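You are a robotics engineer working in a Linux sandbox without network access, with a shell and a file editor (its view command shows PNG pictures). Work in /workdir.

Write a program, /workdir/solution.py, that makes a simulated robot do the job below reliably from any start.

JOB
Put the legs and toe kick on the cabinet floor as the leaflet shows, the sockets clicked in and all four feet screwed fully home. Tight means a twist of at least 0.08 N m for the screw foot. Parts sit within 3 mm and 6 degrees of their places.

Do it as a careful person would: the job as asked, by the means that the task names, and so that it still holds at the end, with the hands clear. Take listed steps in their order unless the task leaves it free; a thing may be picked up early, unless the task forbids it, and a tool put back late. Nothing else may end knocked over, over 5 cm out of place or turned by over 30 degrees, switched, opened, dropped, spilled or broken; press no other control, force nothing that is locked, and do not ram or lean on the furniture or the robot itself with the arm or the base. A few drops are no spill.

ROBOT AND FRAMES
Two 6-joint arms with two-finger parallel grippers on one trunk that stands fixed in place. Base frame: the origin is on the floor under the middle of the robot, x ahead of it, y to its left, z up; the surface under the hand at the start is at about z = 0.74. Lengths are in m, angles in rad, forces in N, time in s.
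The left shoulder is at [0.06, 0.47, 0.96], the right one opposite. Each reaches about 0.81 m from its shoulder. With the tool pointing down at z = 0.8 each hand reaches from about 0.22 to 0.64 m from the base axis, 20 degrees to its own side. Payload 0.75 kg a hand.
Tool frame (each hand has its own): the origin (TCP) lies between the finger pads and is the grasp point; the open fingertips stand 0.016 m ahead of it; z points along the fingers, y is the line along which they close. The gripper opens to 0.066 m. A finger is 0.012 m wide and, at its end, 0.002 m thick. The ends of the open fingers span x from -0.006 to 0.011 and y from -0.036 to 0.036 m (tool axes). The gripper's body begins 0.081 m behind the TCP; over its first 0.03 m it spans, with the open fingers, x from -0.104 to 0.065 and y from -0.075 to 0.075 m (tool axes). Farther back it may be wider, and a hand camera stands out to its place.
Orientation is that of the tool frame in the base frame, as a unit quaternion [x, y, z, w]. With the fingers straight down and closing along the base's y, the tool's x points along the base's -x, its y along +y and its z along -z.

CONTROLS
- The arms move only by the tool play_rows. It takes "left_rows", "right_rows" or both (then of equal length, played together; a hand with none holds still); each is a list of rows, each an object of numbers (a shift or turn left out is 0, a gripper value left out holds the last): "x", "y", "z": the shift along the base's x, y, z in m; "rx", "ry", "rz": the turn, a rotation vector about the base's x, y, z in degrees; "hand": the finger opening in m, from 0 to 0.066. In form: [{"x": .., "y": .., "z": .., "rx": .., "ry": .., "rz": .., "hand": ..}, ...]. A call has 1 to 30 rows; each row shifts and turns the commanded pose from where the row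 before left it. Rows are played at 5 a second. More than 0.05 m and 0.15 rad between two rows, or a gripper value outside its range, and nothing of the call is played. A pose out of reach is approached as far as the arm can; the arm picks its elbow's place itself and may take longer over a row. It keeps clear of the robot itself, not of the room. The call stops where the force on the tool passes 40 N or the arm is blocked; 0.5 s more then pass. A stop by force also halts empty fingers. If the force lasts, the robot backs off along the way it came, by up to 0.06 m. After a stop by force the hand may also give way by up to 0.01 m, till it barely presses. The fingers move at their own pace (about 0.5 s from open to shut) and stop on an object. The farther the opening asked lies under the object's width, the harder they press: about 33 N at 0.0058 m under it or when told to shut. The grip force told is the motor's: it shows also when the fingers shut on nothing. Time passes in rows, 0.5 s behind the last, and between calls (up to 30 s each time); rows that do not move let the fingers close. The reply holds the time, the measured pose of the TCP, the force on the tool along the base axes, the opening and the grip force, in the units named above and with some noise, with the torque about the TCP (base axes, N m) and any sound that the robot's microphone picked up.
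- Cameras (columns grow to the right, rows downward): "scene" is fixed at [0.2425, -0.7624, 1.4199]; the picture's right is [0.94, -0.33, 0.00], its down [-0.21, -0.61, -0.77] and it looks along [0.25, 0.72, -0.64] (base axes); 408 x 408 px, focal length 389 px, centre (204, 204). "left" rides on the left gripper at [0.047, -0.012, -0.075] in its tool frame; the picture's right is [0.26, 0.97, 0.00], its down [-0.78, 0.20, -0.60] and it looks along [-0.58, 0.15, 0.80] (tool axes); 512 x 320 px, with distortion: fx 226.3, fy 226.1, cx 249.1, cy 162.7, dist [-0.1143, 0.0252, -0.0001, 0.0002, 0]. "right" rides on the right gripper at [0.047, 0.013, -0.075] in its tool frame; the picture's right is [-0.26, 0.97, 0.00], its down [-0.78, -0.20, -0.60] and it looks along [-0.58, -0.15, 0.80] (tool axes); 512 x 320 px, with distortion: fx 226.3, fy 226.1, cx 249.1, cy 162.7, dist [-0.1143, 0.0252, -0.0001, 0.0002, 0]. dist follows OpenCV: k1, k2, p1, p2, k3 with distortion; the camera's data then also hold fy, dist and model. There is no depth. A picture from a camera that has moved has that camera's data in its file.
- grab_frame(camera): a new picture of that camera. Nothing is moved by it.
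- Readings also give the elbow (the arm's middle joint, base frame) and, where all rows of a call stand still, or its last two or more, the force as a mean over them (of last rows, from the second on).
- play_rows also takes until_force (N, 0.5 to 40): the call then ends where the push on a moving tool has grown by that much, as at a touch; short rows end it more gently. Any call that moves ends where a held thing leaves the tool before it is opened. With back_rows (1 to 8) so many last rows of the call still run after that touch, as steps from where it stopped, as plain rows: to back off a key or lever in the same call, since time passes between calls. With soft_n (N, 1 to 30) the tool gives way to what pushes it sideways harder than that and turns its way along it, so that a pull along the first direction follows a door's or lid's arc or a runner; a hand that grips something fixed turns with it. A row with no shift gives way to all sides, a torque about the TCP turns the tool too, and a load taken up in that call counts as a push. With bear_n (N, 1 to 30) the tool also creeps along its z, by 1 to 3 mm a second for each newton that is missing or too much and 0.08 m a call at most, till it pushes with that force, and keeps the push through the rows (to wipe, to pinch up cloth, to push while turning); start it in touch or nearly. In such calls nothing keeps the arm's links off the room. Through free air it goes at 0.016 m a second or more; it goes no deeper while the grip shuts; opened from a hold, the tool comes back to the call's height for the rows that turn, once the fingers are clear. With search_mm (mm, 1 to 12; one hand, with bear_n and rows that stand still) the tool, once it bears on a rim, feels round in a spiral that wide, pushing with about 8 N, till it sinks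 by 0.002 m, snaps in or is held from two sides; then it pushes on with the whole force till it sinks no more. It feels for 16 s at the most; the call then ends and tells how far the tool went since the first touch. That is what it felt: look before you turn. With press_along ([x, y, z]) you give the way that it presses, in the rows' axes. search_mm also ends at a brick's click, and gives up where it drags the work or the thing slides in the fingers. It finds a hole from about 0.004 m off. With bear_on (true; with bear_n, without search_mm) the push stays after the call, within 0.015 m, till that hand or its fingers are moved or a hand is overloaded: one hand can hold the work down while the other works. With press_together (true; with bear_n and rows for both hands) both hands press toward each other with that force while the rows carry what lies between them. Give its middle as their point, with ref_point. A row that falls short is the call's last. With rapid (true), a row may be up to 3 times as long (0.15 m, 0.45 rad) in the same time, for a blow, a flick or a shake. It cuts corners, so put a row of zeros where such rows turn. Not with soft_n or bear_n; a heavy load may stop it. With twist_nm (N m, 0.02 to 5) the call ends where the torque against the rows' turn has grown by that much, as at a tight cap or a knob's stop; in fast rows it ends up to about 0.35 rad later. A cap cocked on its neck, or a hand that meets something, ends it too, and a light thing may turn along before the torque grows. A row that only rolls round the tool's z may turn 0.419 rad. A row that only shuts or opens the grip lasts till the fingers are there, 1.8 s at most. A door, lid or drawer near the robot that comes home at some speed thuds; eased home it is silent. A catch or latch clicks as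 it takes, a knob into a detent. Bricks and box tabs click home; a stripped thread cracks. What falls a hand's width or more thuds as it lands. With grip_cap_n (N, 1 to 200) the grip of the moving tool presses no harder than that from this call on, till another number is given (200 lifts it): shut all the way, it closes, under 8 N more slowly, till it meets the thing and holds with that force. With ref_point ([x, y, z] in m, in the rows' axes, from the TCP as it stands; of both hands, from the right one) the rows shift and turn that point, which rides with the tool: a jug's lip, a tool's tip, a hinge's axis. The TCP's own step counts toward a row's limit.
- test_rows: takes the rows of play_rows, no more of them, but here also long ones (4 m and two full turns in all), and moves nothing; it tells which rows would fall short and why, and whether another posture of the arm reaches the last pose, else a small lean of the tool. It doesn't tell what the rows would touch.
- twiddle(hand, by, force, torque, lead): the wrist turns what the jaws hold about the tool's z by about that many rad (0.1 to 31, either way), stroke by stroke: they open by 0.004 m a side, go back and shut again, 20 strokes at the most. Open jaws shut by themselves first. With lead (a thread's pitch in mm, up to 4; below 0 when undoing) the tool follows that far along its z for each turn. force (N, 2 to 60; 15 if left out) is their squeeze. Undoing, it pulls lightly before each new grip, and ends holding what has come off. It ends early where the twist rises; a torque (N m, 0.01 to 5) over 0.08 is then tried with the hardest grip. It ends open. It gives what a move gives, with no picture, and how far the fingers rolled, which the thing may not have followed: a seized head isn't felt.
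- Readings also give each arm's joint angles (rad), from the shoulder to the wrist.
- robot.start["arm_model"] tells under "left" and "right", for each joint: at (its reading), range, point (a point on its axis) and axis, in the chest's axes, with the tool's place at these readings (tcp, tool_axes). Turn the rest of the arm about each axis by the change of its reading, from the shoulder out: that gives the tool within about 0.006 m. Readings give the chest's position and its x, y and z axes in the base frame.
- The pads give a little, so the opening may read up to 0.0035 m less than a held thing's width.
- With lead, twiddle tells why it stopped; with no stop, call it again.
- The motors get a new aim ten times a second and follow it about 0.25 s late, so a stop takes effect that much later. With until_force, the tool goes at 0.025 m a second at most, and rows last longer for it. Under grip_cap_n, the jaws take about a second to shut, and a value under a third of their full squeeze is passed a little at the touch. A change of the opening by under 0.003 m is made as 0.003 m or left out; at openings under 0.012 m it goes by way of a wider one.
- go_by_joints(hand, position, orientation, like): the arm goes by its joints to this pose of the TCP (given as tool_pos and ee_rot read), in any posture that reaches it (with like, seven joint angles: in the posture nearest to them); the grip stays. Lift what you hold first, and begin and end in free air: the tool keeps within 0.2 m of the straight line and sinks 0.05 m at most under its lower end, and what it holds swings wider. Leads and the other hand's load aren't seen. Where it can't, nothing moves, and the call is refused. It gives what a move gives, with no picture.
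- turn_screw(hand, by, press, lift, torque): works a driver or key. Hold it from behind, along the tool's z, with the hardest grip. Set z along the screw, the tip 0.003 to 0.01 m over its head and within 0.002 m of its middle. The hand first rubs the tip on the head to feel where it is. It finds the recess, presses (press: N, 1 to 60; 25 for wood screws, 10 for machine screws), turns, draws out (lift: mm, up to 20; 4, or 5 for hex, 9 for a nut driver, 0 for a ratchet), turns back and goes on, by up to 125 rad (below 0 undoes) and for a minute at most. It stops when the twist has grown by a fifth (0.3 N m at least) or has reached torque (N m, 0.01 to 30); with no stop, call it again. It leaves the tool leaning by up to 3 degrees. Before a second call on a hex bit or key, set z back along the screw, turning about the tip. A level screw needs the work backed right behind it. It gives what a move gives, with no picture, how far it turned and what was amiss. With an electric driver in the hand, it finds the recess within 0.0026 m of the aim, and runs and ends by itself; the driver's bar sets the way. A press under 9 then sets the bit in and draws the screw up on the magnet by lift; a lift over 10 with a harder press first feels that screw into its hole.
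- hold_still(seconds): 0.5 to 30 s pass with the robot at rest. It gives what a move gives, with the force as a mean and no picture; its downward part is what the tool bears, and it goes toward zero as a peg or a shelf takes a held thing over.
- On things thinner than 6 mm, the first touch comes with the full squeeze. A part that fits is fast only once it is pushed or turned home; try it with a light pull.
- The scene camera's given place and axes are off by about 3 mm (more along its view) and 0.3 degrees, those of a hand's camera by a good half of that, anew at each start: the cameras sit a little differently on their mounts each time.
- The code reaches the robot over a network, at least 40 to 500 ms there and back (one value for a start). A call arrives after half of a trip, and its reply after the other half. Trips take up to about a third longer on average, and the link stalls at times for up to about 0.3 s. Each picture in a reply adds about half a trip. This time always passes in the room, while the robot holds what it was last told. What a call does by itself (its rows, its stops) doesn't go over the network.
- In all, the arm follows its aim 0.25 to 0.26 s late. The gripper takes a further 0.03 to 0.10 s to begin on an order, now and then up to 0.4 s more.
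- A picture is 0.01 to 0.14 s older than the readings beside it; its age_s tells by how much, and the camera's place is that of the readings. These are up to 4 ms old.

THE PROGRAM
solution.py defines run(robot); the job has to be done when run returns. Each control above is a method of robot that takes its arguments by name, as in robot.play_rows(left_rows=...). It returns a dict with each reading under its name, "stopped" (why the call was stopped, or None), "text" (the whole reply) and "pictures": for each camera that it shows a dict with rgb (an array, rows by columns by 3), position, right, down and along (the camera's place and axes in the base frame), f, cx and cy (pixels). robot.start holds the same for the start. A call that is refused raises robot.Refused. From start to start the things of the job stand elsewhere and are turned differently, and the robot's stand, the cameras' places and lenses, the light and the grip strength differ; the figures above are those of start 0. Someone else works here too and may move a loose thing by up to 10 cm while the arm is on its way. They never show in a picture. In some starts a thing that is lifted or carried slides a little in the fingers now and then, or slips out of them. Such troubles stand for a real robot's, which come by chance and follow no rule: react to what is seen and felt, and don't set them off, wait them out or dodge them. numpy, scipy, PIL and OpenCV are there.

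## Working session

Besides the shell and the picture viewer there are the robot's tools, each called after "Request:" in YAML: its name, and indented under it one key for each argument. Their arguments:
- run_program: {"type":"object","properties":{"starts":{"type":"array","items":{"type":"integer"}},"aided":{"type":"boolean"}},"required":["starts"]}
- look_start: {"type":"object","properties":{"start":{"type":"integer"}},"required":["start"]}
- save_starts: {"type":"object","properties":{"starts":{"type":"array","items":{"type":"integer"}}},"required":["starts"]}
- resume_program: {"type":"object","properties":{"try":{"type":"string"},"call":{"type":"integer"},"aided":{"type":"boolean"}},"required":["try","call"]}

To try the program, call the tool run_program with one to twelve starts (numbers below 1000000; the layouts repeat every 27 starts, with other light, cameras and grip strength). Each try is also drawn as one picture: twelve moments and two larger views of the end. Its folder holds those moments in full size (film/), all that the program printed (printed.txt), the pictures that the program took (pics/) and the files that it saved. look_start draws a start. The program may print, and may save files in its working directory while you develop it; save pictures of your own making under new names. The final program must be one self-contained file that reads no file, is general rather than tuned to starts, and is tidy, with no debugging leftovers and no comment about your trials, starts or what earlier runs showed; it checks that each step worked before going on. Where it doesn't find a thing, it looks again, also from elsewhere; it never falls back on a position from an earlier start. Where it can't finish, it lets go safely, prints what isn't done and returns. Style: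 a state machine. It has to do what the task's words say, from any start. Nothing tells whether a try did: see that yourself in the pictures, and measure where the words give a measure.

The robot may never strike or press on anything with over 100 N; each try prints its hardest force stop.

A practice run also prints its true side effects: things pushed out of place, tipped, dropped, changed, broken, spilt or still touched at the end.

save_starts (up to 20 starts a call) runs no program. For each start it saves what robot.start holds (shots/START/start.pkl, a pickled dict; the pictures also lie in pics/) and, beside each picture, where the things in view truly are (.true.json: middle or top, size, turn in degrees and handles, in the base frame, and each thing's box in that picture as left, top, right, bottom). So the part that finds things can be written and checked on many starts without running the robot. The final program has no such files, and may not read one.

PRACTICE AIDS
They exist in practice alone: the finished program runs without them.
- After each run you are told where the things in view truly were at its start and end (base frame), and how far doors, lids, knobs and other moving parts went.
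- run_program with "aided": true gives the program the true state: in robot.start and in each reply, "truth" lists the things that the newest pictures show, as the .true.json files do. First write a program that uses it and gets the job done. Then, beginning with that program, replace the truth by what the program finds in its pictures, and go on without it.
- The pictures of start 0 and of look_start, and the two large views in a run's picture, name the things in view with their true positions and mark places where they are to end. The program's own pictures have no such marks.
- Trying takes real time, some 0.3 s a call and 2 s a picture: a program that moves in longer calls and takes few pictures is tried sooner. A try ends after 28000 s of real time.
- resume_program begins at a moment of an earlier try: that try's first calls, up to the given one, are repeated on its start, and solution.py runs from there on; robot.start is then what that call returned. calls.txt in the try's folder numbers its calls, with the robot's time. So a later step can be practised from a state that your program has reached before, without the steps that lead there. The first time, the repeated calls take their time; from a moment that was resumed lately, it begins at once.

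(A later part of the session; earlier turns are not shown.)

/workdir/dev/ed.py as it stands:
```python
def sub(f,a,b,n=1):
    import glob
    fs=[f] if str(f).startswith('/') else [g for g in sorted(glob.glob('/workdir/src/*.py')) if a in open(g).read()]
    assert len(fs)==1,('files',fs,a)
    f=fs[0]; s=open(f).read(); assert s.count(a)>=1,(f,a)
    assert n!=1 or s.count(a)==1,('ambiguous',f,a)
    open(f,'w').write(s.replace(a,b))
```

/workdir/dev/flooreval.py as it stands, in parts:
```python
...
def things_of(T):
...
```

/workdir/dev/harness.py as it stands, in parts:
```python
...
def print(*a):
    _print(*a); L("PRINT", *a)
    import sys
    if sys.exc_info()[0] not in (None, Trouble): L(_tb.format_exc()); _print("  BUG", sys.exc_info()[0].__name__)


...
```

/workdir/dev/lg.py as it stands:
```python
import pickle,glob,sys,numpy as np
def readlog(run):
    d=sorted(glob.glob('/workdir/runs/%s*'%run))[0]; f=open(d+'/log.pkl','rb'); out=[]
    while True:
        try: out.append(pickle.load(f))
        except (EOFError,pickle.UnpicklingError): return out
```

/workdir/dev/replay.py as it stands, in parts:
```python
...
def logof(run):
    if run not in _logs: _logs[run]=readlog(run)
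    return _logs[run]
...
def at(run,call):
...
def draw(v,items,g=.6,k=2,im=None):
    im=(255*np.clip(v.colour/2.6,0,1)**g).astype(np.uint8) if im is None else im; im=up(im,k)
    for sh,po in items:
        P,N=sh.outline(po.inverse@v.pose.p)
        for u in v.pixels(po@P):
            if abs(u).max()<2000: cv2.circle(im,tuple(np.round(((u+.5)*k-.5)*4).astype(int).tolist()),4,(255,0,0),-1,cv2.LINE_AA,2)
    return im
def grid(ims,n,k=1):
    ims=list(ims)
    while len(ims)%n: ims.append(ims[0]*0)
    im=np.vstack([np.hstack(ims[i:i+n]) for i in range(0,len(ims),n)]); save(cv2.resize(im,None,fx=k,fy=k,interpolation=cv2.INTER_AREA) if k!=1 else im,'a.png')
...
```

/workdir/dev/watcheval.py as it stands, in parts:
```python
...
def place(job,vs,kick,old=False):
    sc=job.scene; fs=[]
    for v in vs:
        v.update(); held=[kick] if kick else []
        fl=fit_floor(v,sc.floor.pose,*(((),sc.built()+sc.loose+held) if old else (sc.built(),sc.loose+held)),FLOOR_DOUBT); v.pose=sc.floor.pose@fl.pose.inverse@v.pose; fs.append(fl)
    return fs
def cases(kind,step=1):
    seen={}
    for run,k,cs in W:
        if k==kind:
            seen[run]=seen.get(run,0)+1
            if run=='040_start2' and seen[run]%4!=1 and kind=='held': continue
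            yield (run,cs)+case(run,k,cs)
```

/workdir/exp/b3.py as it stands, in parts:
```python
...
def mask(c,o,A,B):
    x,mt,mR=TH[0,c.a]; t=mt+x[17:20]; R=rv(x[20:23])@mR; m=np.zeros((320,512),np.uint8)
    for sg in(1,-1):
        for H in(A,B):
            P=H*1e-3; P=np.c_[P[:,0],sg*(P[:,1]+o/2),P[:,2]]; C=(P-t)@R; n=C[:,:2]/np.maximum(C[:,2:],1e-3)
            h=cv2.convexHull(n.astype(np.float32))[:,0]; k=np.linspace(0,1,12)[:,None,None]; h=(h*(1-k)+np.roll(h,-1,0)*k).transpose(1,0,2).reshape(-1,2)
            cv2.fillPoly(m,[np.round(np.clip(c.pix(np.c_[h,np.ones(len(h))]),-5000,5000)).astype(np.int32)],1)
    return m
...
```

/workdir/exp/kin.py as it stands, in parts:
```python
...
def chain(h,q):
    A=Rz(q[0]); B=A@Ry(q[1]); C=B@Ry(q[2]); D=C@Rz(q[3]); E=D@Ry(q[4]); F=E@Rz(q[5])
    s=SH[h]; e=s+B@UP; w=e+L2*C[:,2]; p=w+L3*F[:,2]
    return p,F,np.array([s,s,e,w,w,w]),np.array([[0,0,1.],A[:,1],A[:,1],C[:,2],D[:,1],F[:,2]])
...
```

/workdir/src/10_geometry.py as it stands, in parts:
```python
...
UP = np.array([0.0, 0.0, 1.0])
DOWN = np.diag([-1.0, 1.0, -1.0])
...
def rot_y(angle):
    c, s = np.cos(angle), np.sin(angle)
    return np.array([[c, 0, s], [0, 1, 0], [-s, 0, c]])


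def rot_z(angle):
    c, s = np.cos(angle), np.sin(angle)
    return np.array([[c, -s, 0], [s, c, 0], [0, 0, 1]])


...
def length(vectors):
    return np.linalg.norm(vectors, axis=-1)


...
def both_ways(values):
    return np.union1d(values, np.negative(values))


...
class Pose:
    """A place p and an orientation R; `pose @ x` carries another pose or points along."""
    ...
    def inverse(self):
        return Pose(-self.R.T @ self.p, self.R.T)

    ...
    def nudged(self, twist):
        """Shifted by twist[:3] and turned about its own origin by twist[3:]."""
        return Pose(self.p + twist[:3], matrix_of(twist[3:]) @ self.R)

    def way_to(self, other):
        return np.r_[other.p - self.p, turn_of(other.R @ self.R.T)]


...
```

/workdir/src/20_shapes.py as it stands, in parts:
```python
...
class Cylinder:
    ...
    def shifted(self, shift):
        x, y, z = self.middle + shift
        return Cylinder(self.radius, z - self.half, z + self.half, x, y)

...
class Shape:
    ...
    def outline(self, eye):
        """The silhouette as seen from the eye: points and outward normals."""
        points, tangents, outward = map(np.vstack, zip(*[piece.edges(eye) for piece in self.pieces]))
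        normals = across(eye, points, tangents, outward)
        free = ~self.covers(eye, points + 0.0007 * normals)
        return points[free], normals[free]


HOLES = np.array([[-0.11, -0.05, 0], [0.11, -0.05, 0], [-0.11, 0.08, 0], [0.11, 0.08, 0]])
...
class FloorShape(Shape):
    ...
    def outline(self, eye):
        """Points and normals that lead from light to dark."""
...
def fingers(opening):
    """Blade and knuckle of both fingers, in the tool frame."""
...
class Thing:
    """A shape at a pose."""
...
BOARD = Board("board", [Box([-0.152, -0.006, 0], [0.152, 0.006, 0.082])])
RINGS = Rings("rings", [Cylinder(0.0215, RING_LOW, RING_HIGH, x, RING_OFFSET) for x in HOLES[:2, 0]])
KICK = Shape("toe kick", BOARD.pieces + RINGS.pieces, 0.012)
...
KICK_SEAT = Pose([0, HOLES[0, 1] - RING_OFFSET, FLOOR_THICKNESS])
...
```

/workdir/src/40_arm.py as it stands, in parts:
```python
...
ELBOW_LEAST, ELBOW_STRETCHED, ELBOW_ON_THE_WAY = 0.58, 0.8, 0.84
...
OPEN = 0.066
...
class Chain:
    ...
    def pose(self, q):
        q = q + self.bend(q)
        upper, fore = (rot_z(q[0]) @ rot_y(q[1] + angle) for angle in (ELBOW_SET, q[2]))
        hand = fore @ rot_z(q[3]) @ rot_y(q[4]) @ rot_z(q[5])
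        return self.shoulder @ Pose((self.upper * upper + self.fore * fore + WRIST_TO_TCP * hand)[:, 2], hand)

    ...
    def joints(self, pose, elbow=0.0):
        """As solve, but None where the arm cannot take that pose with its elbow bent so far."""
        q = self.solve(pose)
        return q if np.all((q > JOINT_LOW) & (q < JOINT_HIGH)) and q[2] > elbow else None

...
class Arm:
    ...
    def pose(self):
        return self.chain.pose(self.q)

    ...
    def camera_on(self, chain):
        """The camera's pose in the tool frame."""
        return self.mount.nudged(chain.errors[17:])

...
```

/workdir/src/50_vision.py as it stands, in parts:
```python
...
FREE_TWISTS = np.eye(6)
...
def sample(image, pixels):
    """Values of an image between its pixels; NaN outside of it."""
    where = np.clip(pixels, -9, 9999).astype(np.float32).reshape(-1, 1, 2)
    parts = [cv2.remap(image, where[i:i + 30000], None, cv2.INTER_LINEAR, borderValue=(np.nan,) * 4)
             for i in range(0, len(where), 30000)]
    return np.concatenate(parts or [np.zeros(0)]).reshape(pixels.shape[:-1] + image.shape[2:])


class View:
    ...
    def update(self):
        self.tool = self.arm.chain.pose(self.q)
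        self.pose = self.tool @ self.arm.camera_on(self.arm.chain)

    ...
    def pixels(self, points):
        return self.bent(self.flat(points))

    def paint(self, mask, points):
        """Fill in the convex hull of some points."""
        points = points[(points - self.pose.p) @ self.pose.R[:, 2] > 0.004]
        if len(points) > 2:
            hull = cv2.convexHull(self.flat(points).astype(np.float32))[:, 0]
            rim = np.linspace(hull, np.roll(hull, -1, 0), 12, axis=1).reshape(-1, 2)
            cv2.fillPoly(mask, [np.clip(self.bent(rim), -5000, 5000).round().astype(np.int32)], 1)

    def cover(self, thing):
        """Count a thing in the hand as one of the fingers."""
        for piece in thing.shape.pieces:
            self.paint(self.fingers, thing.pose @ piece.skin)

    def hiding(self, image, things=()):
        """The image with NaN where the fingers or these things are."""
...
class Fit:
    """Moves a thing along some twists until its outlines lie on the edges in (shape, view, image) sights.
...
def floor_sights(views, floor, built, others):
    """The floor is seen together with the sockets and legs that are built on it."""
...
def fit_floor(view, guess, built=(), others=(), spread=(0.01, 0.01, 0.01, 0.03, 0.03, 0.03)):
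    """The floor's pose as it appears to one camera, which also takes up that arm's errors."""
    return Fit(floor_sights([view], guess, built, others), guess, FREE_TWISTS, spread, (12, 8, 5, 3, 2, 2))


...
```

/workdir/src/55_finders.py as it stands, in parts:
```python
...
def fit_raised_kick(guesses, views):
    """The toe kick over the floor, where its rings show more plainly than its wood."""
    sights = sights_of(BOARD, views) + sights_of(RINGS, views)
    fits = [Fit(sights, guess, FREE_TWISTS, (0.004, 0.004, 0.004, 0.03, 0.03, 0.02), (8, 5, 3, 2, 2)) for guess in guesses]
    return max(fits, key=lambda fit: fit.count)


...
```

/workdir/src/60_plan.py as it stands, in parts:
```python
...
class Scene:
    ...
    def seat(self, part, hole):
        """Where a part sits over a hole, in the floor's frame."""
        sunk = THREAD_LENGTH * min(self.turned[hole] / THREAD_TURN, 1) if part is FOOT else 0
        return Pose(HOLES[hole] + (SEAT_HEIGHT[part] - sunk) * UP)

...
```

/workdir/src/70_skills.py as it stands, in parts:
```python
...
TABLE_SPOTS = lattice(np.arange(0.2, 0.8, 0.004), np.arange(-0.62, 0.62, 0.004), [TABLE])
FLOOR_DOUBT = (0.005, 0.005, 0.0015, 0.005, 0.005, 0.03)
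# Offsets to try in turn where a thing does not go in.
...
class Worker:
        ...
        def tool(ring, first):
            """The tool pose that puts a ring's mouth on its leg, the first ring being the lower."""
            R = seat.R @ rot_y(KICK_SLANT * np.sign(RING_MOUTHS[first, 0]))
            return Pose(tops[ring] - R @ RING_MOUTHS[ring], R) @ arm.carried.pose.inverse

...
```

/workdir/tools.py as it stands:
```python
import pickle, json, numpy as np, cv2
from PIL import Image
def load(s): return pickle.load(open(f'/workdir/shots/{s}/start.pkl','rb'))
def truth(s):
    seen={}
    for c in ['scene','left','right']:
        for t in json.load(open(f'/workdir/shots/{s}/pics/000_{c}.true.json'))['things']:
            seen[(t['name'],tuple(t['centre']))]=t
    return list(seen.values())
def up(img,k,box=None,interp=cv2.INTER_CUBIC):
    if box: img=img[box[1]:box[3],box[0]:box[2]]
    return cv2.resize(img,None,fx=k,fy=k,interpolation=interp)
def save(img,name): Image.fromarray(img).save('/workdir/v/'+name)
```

```bash
cd /workdir; cat > /tmp/d.py <<'EOF'
__name__='x'
exec(open('/workdir/dev/flooreval.py').read())
o=pickle.load(open('/tmp/fe.pkl','rb'))
med={r[0]:np.median([x[4][2] for x in o if x[0]==r[0]],0) for r in o}
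ims=[]
for run,c in (('040_start14',613),('040_start11',602),('040_start14',189),('040_start14',536)):
    job,v=at(run,c); F,built,others,held=things_of(v.truth)
    G=F.nudged(med[run]*[1,1,0,0,0,1]); D=G@F.inverse
    mv=lambda ts:[Thing(t.shape,D@t.pose) for t in ts]
    built,others,held=mv(built),mv(others),mv(held)
    for t in held: v.cover(t)
    f=fit_floor(v,G,built,others,FLOOR_DOUBT)
    sh,_,im=floor_sights([v],G,built,others)[0]
    print(run,c,f.share,f.count,G.way_to(f.pose)*1e3)
    base=(255*np.clip(v.colour/2.6,0,1)**.6).astype(np.uint8); base[np.isnan(im)]=base[np.isnan(im)]*[.6,.6,1]
    ims.append(draw(v,[(sh,G)],im=base))
grid(ims,2,.8)
EOF
python /tmp/d.py
```

```text
040_start14 613 0.966666902137908 145.9667022228241 [ 0.3 -0.1 -1.  -8.4 -0.3 -2.2]
040_start11 602 0.7748967214186389 103.06126394867897 [ -4.5   0.4   2.1   1.3 -14.   16. ]
040_start14 189 0.9378531073446328 166.0 [ 0.4 -0.  -0.3 -2.9  1.8 -0.7]
040_start14 536 0.9193864137627358 197.6680789589882 [ 0.2  0.2  0.2 -0.8  4.7 -0.6]
```

View /workdir/v/a.png

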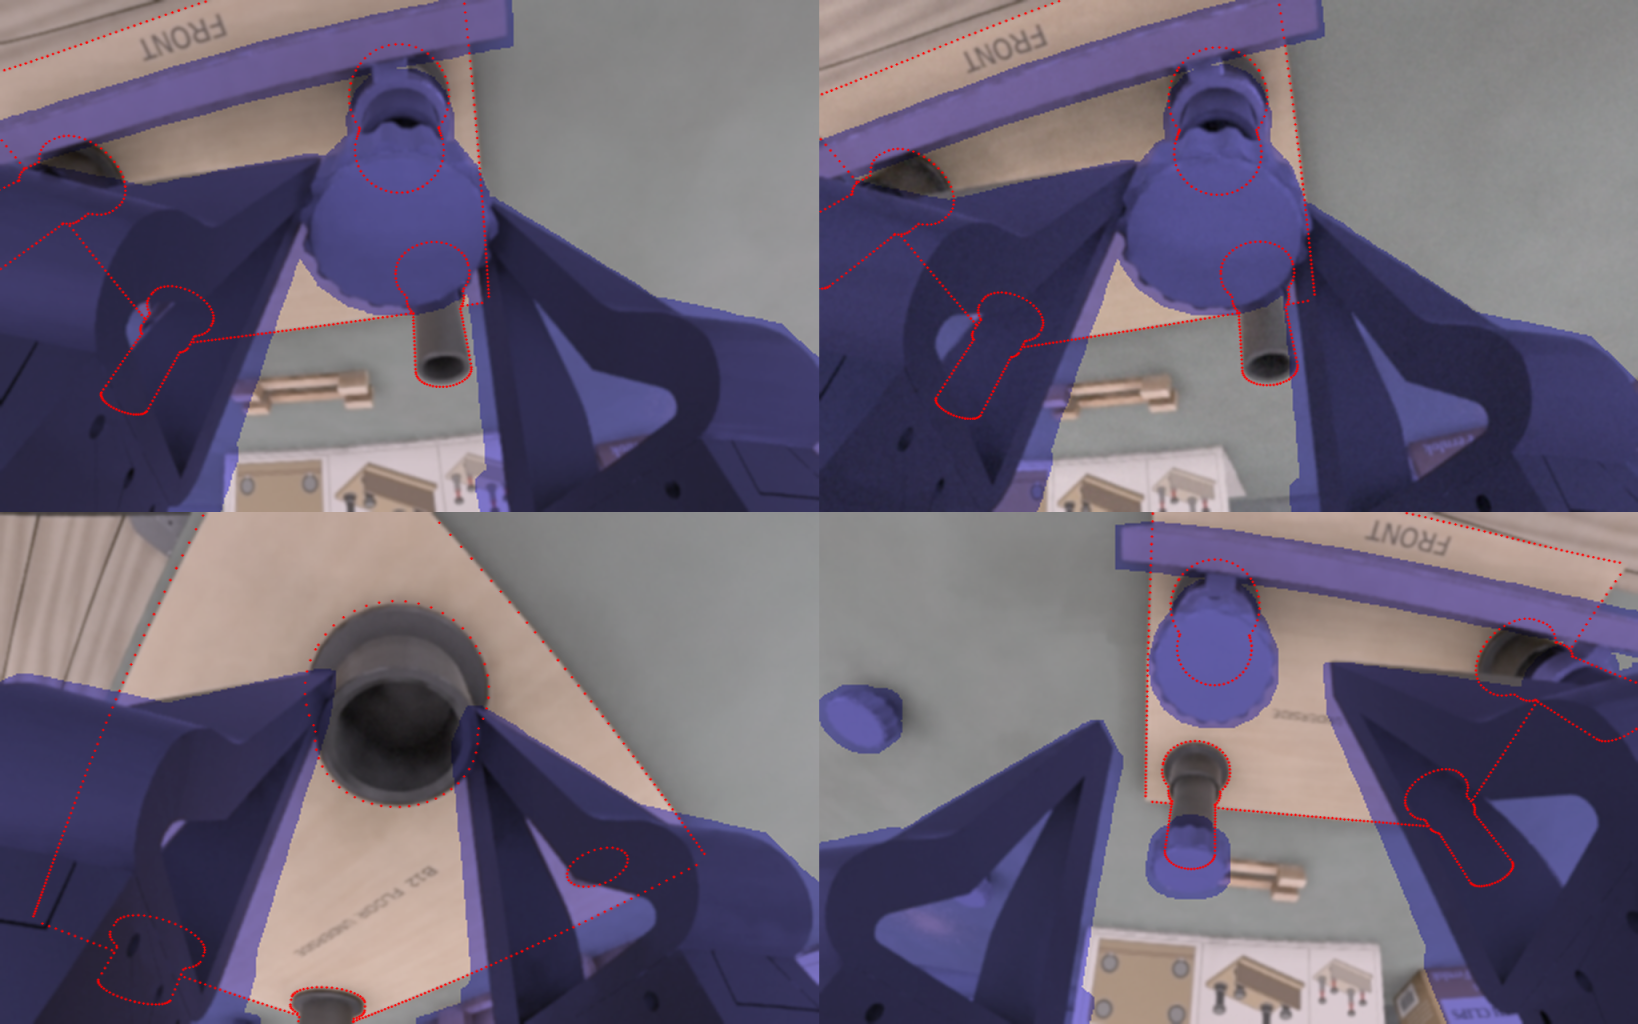

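```bash
cd /workdir; cat > /tmp/fe2.py <<'EOF'
__name__='x'
exec(open('/workdir/dev/flooreval.py').read())
o=pickle.load(open('/tmp/fe.pkl','rb'))
med={r[0]:np.median([x[4][2] for x in o if x[0]==r[0]],0) for r in o}
rng=np.random.default_rng(1); res=[]
for r in o:
    if r[4][1]>230: continue
    run,c=r[:2]
    job,v=at(run,c); F,built,others,held=things_of(v.truth)
    G0=F.nudged(med[run]*[1,1,0,0,0,1])
    mv=lambda ts,G:[Thing(t.shape,G@F.inverse@t.pose) for t in ts]
    for t in mv(held,G0): v.cover(t)
    for rep in range(4):
        G=G0.nudged(np.r_[rng.normal(0,.0015*(1+rep//3),2),0,0,0,rng.normal(0,.006)])
        s=floor_sights([v],G,mv(built,G),mv(others,G))
        hole=min(HOLES,key=lambda h:length((F@h-v.tool.p)[:2]))+.07*UP
        row=[]
        for sp in (FLOOR_DOUBT,(.004,.004,.001,.004,.004,.015)):
            fs=[Fit(s,G,FREE_TWISTS,sp,re) for re in ((12,8,5,3,2,2),(4,3,2,2,2))]
            for f in fs+[max(fs,key=lambda f:f.count)]: row.append((f.share,length((f.pose.p-G0.p)[:2])*1e3,length((f.pose@hole-G0@hole)[:2])*1e3))
        res.append((run,c,row))
A=np.array([r[2] for r in res]); print(A.shape)
for k in range(6): print(k,'share',np.percentile(A[:,k,0]*100,[0,1,5,50]),'xy',np.percentile(A[:,k,1],[50,90,99,100]),'seat',np.percentile(A[:,k,2],[50,90,99,100]))
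for r in sorted(res,key=lambda r:-r[2][5][2])[:5]: print(r[:2],np.array(r[2])[3:].ravel())
EOF
time python /tmp/fe2.py
```

```text
(364, 6, 3)
0 share [72.3 77.6 83.7 94.9] xy [0.4 0.9 2.8 5.7] seat [0.6 1.3 3.6 6.4]
1 share [39.1 53.1 76.7 94.5] xy [0.4 0.9 3.6 5.6] seat [0.6 1.5 5.4 8.8]
2 share [74.8 78.4 84.8 95. ] xy [0.4 0.9 1.2 1.2] seat [0.6 1.3 2.  2.7]
3 share [70.9 75.7 84.  94.9] xy [0.4 0.8 2.5 5.7] seat [0.6 1.3 3.1 6.7]
4 share [37.8 50.4 78.5 94.8] xy [0.4 0.9 3.5 5.4] seat [0.6 1.4 5.3 7.4]
5 share [75.  78.5 84.8 95.2] xy [0.4 0.8 1.2 1.2] seat [0.6 1.3 1.8 2. ]
('040_start3', 414) [0.8 0.4 1.9 0.8 0.4 2.  0.8 0.4 2. ]
('040_start8', 166) [1.  1.  1.8 1.  1.  1.8 1.  1.  1.8]
('040_start8', 166) [1.  1.  1.8 1.  1.  1.8 1.  1.  1.8]
('040_start8', 166) [1.  1.  1.8 1.  1.  1.8 1.  1.  1.8]
('040_start8', 166) [1.  1.  1.8 1.  1.  1.8 1.  1.  1.8]
real	0m26.235s
user	0m25.586s
sys	0m0.823s
```

```bash
cd /workdir; cat > /tmp/e2.py <<'EOF'
exec(open('/workdir/dev/ed.py').read())
sub(0,'''    return Fit(floor_sights([view], guess, built, others), guess, FREE_TWISTS, spread, (12, 8, 5, 3, 2, 2))
''','''    sights = floor_sights([view], guess, built, others)
    fits = [Fit(sights, guess, FREE_TWISTS, spread, reaches) for reaches in ((12, 8, 5, 3, 2, 2), (4, 3, 2, 2, 2))]
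    return max(fits, key=lambda fit: fit.count)
''')
sub(0,"FLOOR_DOUBT = (0.005, 0.005, 0.0015, 0.005, 0.005, 0.03)","FLOOR_DOUBT = (0.004, 0.004, 0.001, 0.004, 0.004, 0.02)")
EOF
python /tmp/e2.py; grep -n "" runs/040_start1/log.txt | grep -v " #[0-9]* t[0-9]" | sed -n '/STEP KICK/,$p' | grep -v "^[0-9]*: *#" | head -60 | cut -c1-200; ls dev exp
```

```text
538:STEP KICK call 383 t805 cpu14
539:> pick_kick L <[-60.    0.   69.9] y-5.9 l50.2> <[-60.    0.   69.9] y-5.9 l50.2> #383
543:  > approach L <[598.9  82.7 809.9] y-95.5 l50.2> #388
548:    =settle#392 1.1
551:> stand_kick L <[490. 330. 740.] y-90.0 l0.0> #394
560:  =lower#402 10.2
563:STEP KICK call 404 t858 cpu21
564:> pick_kick L <[ 0.  0. 70.] y180.0 l0.0> <[ 0.  0. 70.] y180.0 l0.0> #404
568:  > approach L <[496.7 329.4 810. ] y90.0 l0.0> #409
571:    =settle#411 1.0
573:PRINT KICK: the left hand missed the toe kick
574:STEP RECOVER call 412 t877 cpu22
579:> take_stock #416
597:  > read_scene [12] #445
598:    =ring_rise#445 nan
599:    =ring_rise#445 nan
600:    =spot_kick#445 None
601:    =fit_part#445 <[ 307.7 -311.2  740.8] y0.0 l0.0> share 0.83 n 96
602:    =fit_part#445 <[ 547.1 -229.9  739.8] y0.0 l0.0> share 0.70 n 236
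603:    =fit_part#445 <[ 389.5 -357.9  739.7] y0.0 l0.0> share 0.80 n 93
604:    =fit_part#445 <[ 470.9 -221.3  739.6] y0.0 l0.0> share 0.73 n 112
605:    = False
627:  > read_scene [22] #476
628:    =ring_rise#476 nan
629:    =ring_rise#476 nan
630:    =spot_kick#476 None
631:    =fit_part#476 <[ 307.7 -311.2  740.9] y0.0 l0.0> share 0.82 n 174
632:    =fit_part#476 <[ 547.  -230.1  739.6] y0.0 l0.0> share 0.63 n 507
633:    =fit_part#476 <[ 470.7 -220.7  740.1] y0.0 l0.0> share 0.66 n 259
634:    =fit_part#476 <[ 389.6 -357.8  739.7] y0.0 l0.0> share 0.72 n 210
635:    = False
636:STEP KICK call 476 t1081 cpu25
637:PRINT KICK: the toe kick is not found
638:STEP RECOVER call 476 t1081 cpu25
641:> take_stock #478
659:  > read_scene [12] #507
660:    =ring_rise#507 nan
661:    =ring_rise#507 nan
662:    =spot_kick#507 None
663:    =fit_part#507 <[ 307.8 -311.2  740.5] y0.0 l0.0> share 0.86 n 100
664:    =fit_part#507 <[ 471.2 -221.4  739.3] y0.0 l0.0> share 0.67 n 101
665:    =fit_part#507 <[ 389.3 -358.   739.8] y0.0 l0.0> share 0.82 n 95
666:    =fit_part#507 <[ 547.1 -230.1  739.5] y0.0 l0.0> share 0.67 n 224
667:    = False
689:  > read_scene [22] #538
690:    =ring_rise#538 nan
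691:    =ring_rise#538 nan
692:    =spot_kick#538 None
693:    =fit_part#538 <[ 307.8 -311.   741.1] y0.0 l0.0> share 0.83 n 180
694:    =fit_part#538 <[ 471.4 -221.3  740.2] y0.0 l0.0> share 0.64 n 255
695:    =fit_part#538 <[ 546.9 -230.1  739.7] y0.0 l0.0> share 0.60 n 492
696:    =fit_part#538 <[ 389.3 -357.6  740.5] y0.0 l0.0> share 0.72 n 211
697:    = False
698:STEP KICK call 538 t1284 cpu28
699:PRINT KICK: the toe kick is not found
700:STEP RECOVER call 538 t1284 cpu28
703:> take_stock #540
721:  > read_scene [12] #569
722:    =ring_rise#569 nan
723:    =ring_rise#569 nan
dev:
ed.py
edges.json
flooreval.py
hang.py
harness.py
jm.py
joints.py
lg.py
pics.py
ps.sh
replay.py
s.sh
track.py
watcheval.py
watchset.py

exp:
a1.py
a2.py
a3.py
a4.py
a5.py
a6.py
a7.py
a8.py
a9.py
b1.py
b2.py
b3.py
base0.py
c1.py
c2.py
c3.py
c4.py
cal.pkl
cam.py
e1.py
e10.py
e11.py
e12.py
e13.py
e14.py
e2.py
e3.py
e4.py
e5.py
e6.py
e7.py
e8.py
e9.py
f1.py
ff.py
kick_only.py
kin.py
m1.py
masks.pkl
s1.py
surveys.pkl
th.pkl
views.py
```

```bash
cd /workdir; cat dev/track.py; python dev/track.py 040_start1 "toe kick" 400 420; sed -n 563,578p runs/040_start1/log.txt | cut -c1-170; cat > /tmp/d.py <<'EOF'
exec(open('/workdir/dev/replay.py').read())
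ims=[]
for name,n,k,r in logof('040_start1')[1:]:
    if name=='grab_frame' and 404<=n<=426:
        job,v=at('040_start1',n); print(n)
        ims.append(draw(v,[(KICK,job.scene.kick.pose)]))
grid(ims[:4],2,.7)
EOF
python /tmp/d.py
```

```text
"""track.py RUN name from to: true pose of a thing by call"""
import sys; sys.path[:0]=['/workdir/dev','/workdir']
from lg import *
import numpy as np
last=None
for name,n,k,r in readlog(sys.argv[1]):
    if int(sys.argv[3])<=n<=int(sys.argv[4]) and r.get('truth'):
        c=[(t['centre'],t['yaw'],t.get('tilt'),t['size']) for t in r['truth'] if sys.argv[2] in t['name']]
        d=[x for x in c if last is None or x not in last]
        if d: print(n,*d)
        last=c
400 ([0.515, 0.329, 0.788], -90.0, 5, [0.304, 0.064, 0.082])
401 ([0.516, 0.328, 0.783], -90.0, 5, [0.304, 0.064, 0.082])
403 ([0.52, 0.328, 0.781], -90.0, 1, [0.304, 0.064, 0.082])
404 ([0.52, 0.328, 0.781], -90.0, 0, [0.304, 0.064, 0.082])
408 ([0.577, 0.27, 0.758], -88.0, 41, [0.304, 0.064, 0.082])
STEP KICK call 404 t858 cpu21
> pick_kick L <[ 0.  0. 70.] y180.0 l0.0> <[ 0.  0. 70.] y180.0 l0.0> #404
  #405 t865 l 30  p [382.2 372.2 983.1] F [14.4 -4.2  2.5] M [ 0. 31. 10.] o66.0 
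  #406 t866 l 2  p [381.1 372.4 983.5] F [14.9 -4.8  1.8] M [ 5. 31.  9.] o66.0 
  #408 t872 l 26  p [488.3 328.4 870.1] F [-14.8   5.7   1.2] M [-6. -4.  2.] o36.0 
  > approach L <[496.7 329.4 810. ] y90.0 l0.0> #409
    #410 t874 l 4  p [494.8 326.4 825.1] F [-15.9   7.    3.3] M [ 8. 41.  1.] o36.0 
    #411 t876 l 5  p [496.  325.4 811.6] F [ 1.5 -1.7  5.4] M [19. 35.  1.] o36.0 
    =settle#411 1.0
  #412 t877 l 4  p [496.2 325.9 810.6] F [-4.1  0.8  4.5] M [15.  5. -7.] o0.0 
PRINT KICK: the left hand missed the toe kick
STEP RECOVER call 412 t877 cpu22
#413 t879 l 4  p [495.9 326.1 809. ] F [-8.2  2.9  4.1] M [ 1. 12.  1.] o65.6 
#414 t880 l 5  p [495.6 327.1 862.5] F [ 2.  -0.6 -9.3] M [-16. -25.   4.] o65.6 
#415 t881 l 0  p [495.7 327.1 863.1] F [-5.5  2.2 -2.4] M [-16. -36.   1.] o65.6 
#416 t882 r 0  p [ 289.9 -428.1 1024.5] F [-6.8 -1.4 -3. ] M [-3. 10.  3.] o66.0 
407
409
419
421
423
425
```

View /workdir/v/a.png

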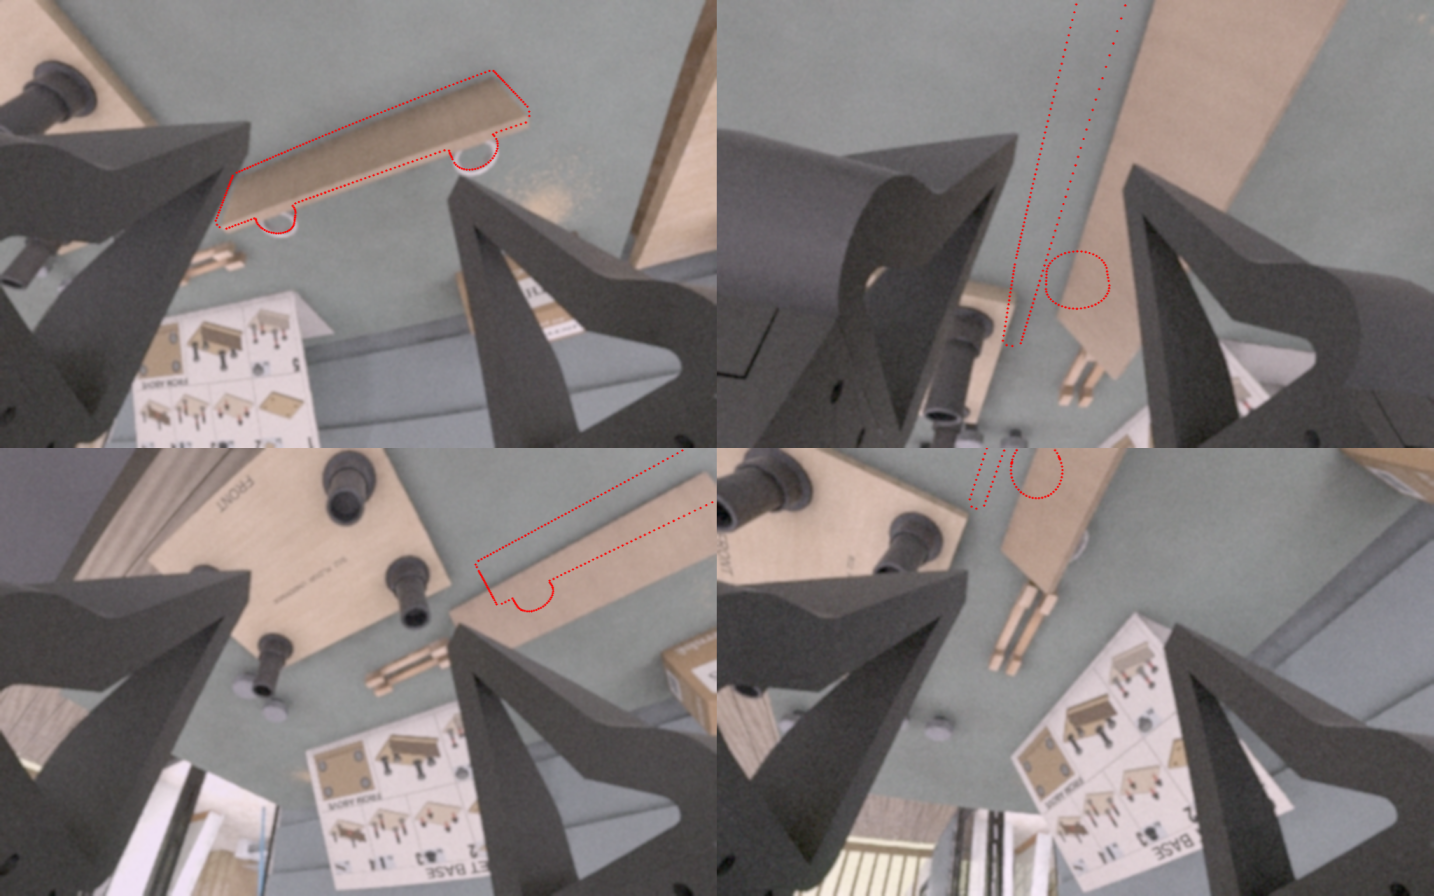

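```bash
cd /workdir; python - <<'EOF'
import re,glob,numpy as np
S={}
for f in glob.glob('runs/040_*/log.txt'):
    part=None
    for l in open(f):
        m=re.search(r'> check_seated . (\w+) (\d)',l)
        if m: part=m.group(1); continue
        if part and '=fit_part' in l:
            m=re.search(r'share ([\d.]+) n (\d+)',l); S.setdefault(part,[]).append((float(m.group(1)),int(m.group(2)))); part=None
for k,v in S.items(): v=np.array(v); print(k,len(v),np.percentile(v[:,0],[0,5,50]),np.percentile(v[:,1],[0,5,50]))
EOF
cat > /tmp/d.py <<'EOF'
exec(open('/workdir/dev/watcheval.py').read())
sh=[]
for kind in ('held','seated'):
  sh=[]
  for run,cs,job,arm,vs,kick in cases(kind):
    place(job,vs,kick)
    if kick:
        held=arm.pose.inverse@kick.pose
        g=[arm.pose@Pose([0,0,0],rot_y(s))@held for s in both_ways([0,.08,.16])]
    else: g=[job.scene.floor.pose@KICK_SEAT]
    f=fit_raised_kick(g,vs); sh.append((f.share,f.count))
  if sh: sh=np.array(sh); print(kind,len(sh),np.percentile(sh[:,0]*100,[0,5,50]),np.percentile(sh[:,1],[0,5,50]))
print({k for r,k,c in W})
run,cs,job,arm,vs,kick=next(cases('held'))
v=vs[0]; w=v.arm; sc=job.scene; seat=sc.floor.pose@KICK_SEAT
v.update(); mask=np.zeros_like(v.fingers)
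for p in fingers(OPEN): v.paint(mask,v.tool@p.skin)
v.fingers=mask; im=v.hiding(np.ones(mask.shape)); cam=w.camera_on(w.chain)
for shift,dist,tilt in product((0,.06),(.19,.22,.25),(.55,.7,.85)):
    out=[]
    for b in np.radians([65,115]):
        away=np.array([np.cos(b),w.side*np.sin(b),0]); mid=sc.floor.pose@HOLES[:2].mean(0)+[0,w.side*shift,0]
        P=Pose(mid*[1,1,0]+dist*away+.98*UP,rot_z(np.arctan2(-away[1],-away[0]))@rot_y(-tilt)@DOWN); v.pose=P@cam
        q=w.chain.joints(P,ELBOW_ON_THE_WAY)
        for z in (0,.05):
            K=seat.shifted(z*UP); pts,_=RINGS.outline(K.inverse@v.pose.p); ok=~np.isnan(sample(im,v.pixels(K@pts))); near=(K@pts)[:,1]*w.side>K.p[1]*w.side
            bp,_=BOARD.outline(K.inverse@v.pose.p)
            out.append('%3d %3d %3d'%(100*ok[near].mean(),100*ok[~near].mean(),100*(~np.isnan(sample(im,v.pixels(K@bp)))).mean()))
        out.append('X' if q is None else '|')
    print(shift,dist,tilt,*out,sep='  ')
EOF
python /tmp/d.py
```

```text
socket 48 [0.69 0.7  0.75] [62.   62.35 67.  ]
leg 48 [0.51 0.54 0.59] [69.   73.35 79.5 ]
foot 160 [0.84 0.9  0.97] [33.   36.95 54.  ]
held 62 [34.6 68.3 84. ] [140.8 284.9 355.9]
{'held', 'hung', 'home'}
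0  0.19  0.55  100 100  87  100 100  91  |  100 100  86  100 100  98  |
0  0.19  0.7   42 100  78  100 100  87  |   94 100  73  100 100  87  |
0  0.19  0.85    0 100  70   60 100  80  |   58 100  63  100 100  77  |
0  0.22  0.55  100 100 100  100 100  87  |  100 100  98  100 100 100  |
0  0.22  0.7  100 100  84  100 100  93  |  100 100  84  100 100  97  |
0  0.22  0.85   33 100  76  100 100  87  |   82 100  71  100 100  86  |
0  0.25  0.55  100 100  96   93 100  85  |  100 100 100  100 100 100  |
0  0.25  0.7  100 100  94  100 100  91  |  100 100  93  100 100 100  |
0  0.25  0.85   64 100  81  100 100  94  |  100 100  79  100 100  95  |
0.06  0.19  0.55  100 100 100  100 100  90  |  100 100  89  100 100  91  |
0.06  0.19  0.7  100 100  95  100 100  98  |  100 100  77  100 100  83  |
0.06  0.19  0.85   68 100  81  100 100  95  |  100 100  74  100 100  77  |
0.06  0.22  0.55  100 100  98  100 100  87  |  100 100  98  100 100 100  |
0.06  0.22  0.7  100 100 100  100 100  94  |  100 100  91  100 100  91  |
0.06  0.22  0.85  100 100  88  100 100 100  |  100 100  82  100 100  88  |
0.06  0.25  0.55  100 100  96  100 100  88  |  100 100 100  100 100 100  |
0.06  0.25  0.7  100 100 100  100 100  93  |  100 100  97  100 100  98  |
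0.06  0.25  0.85  100 100  96  100 100 100  |  100 100  92  100 100  94  |
```

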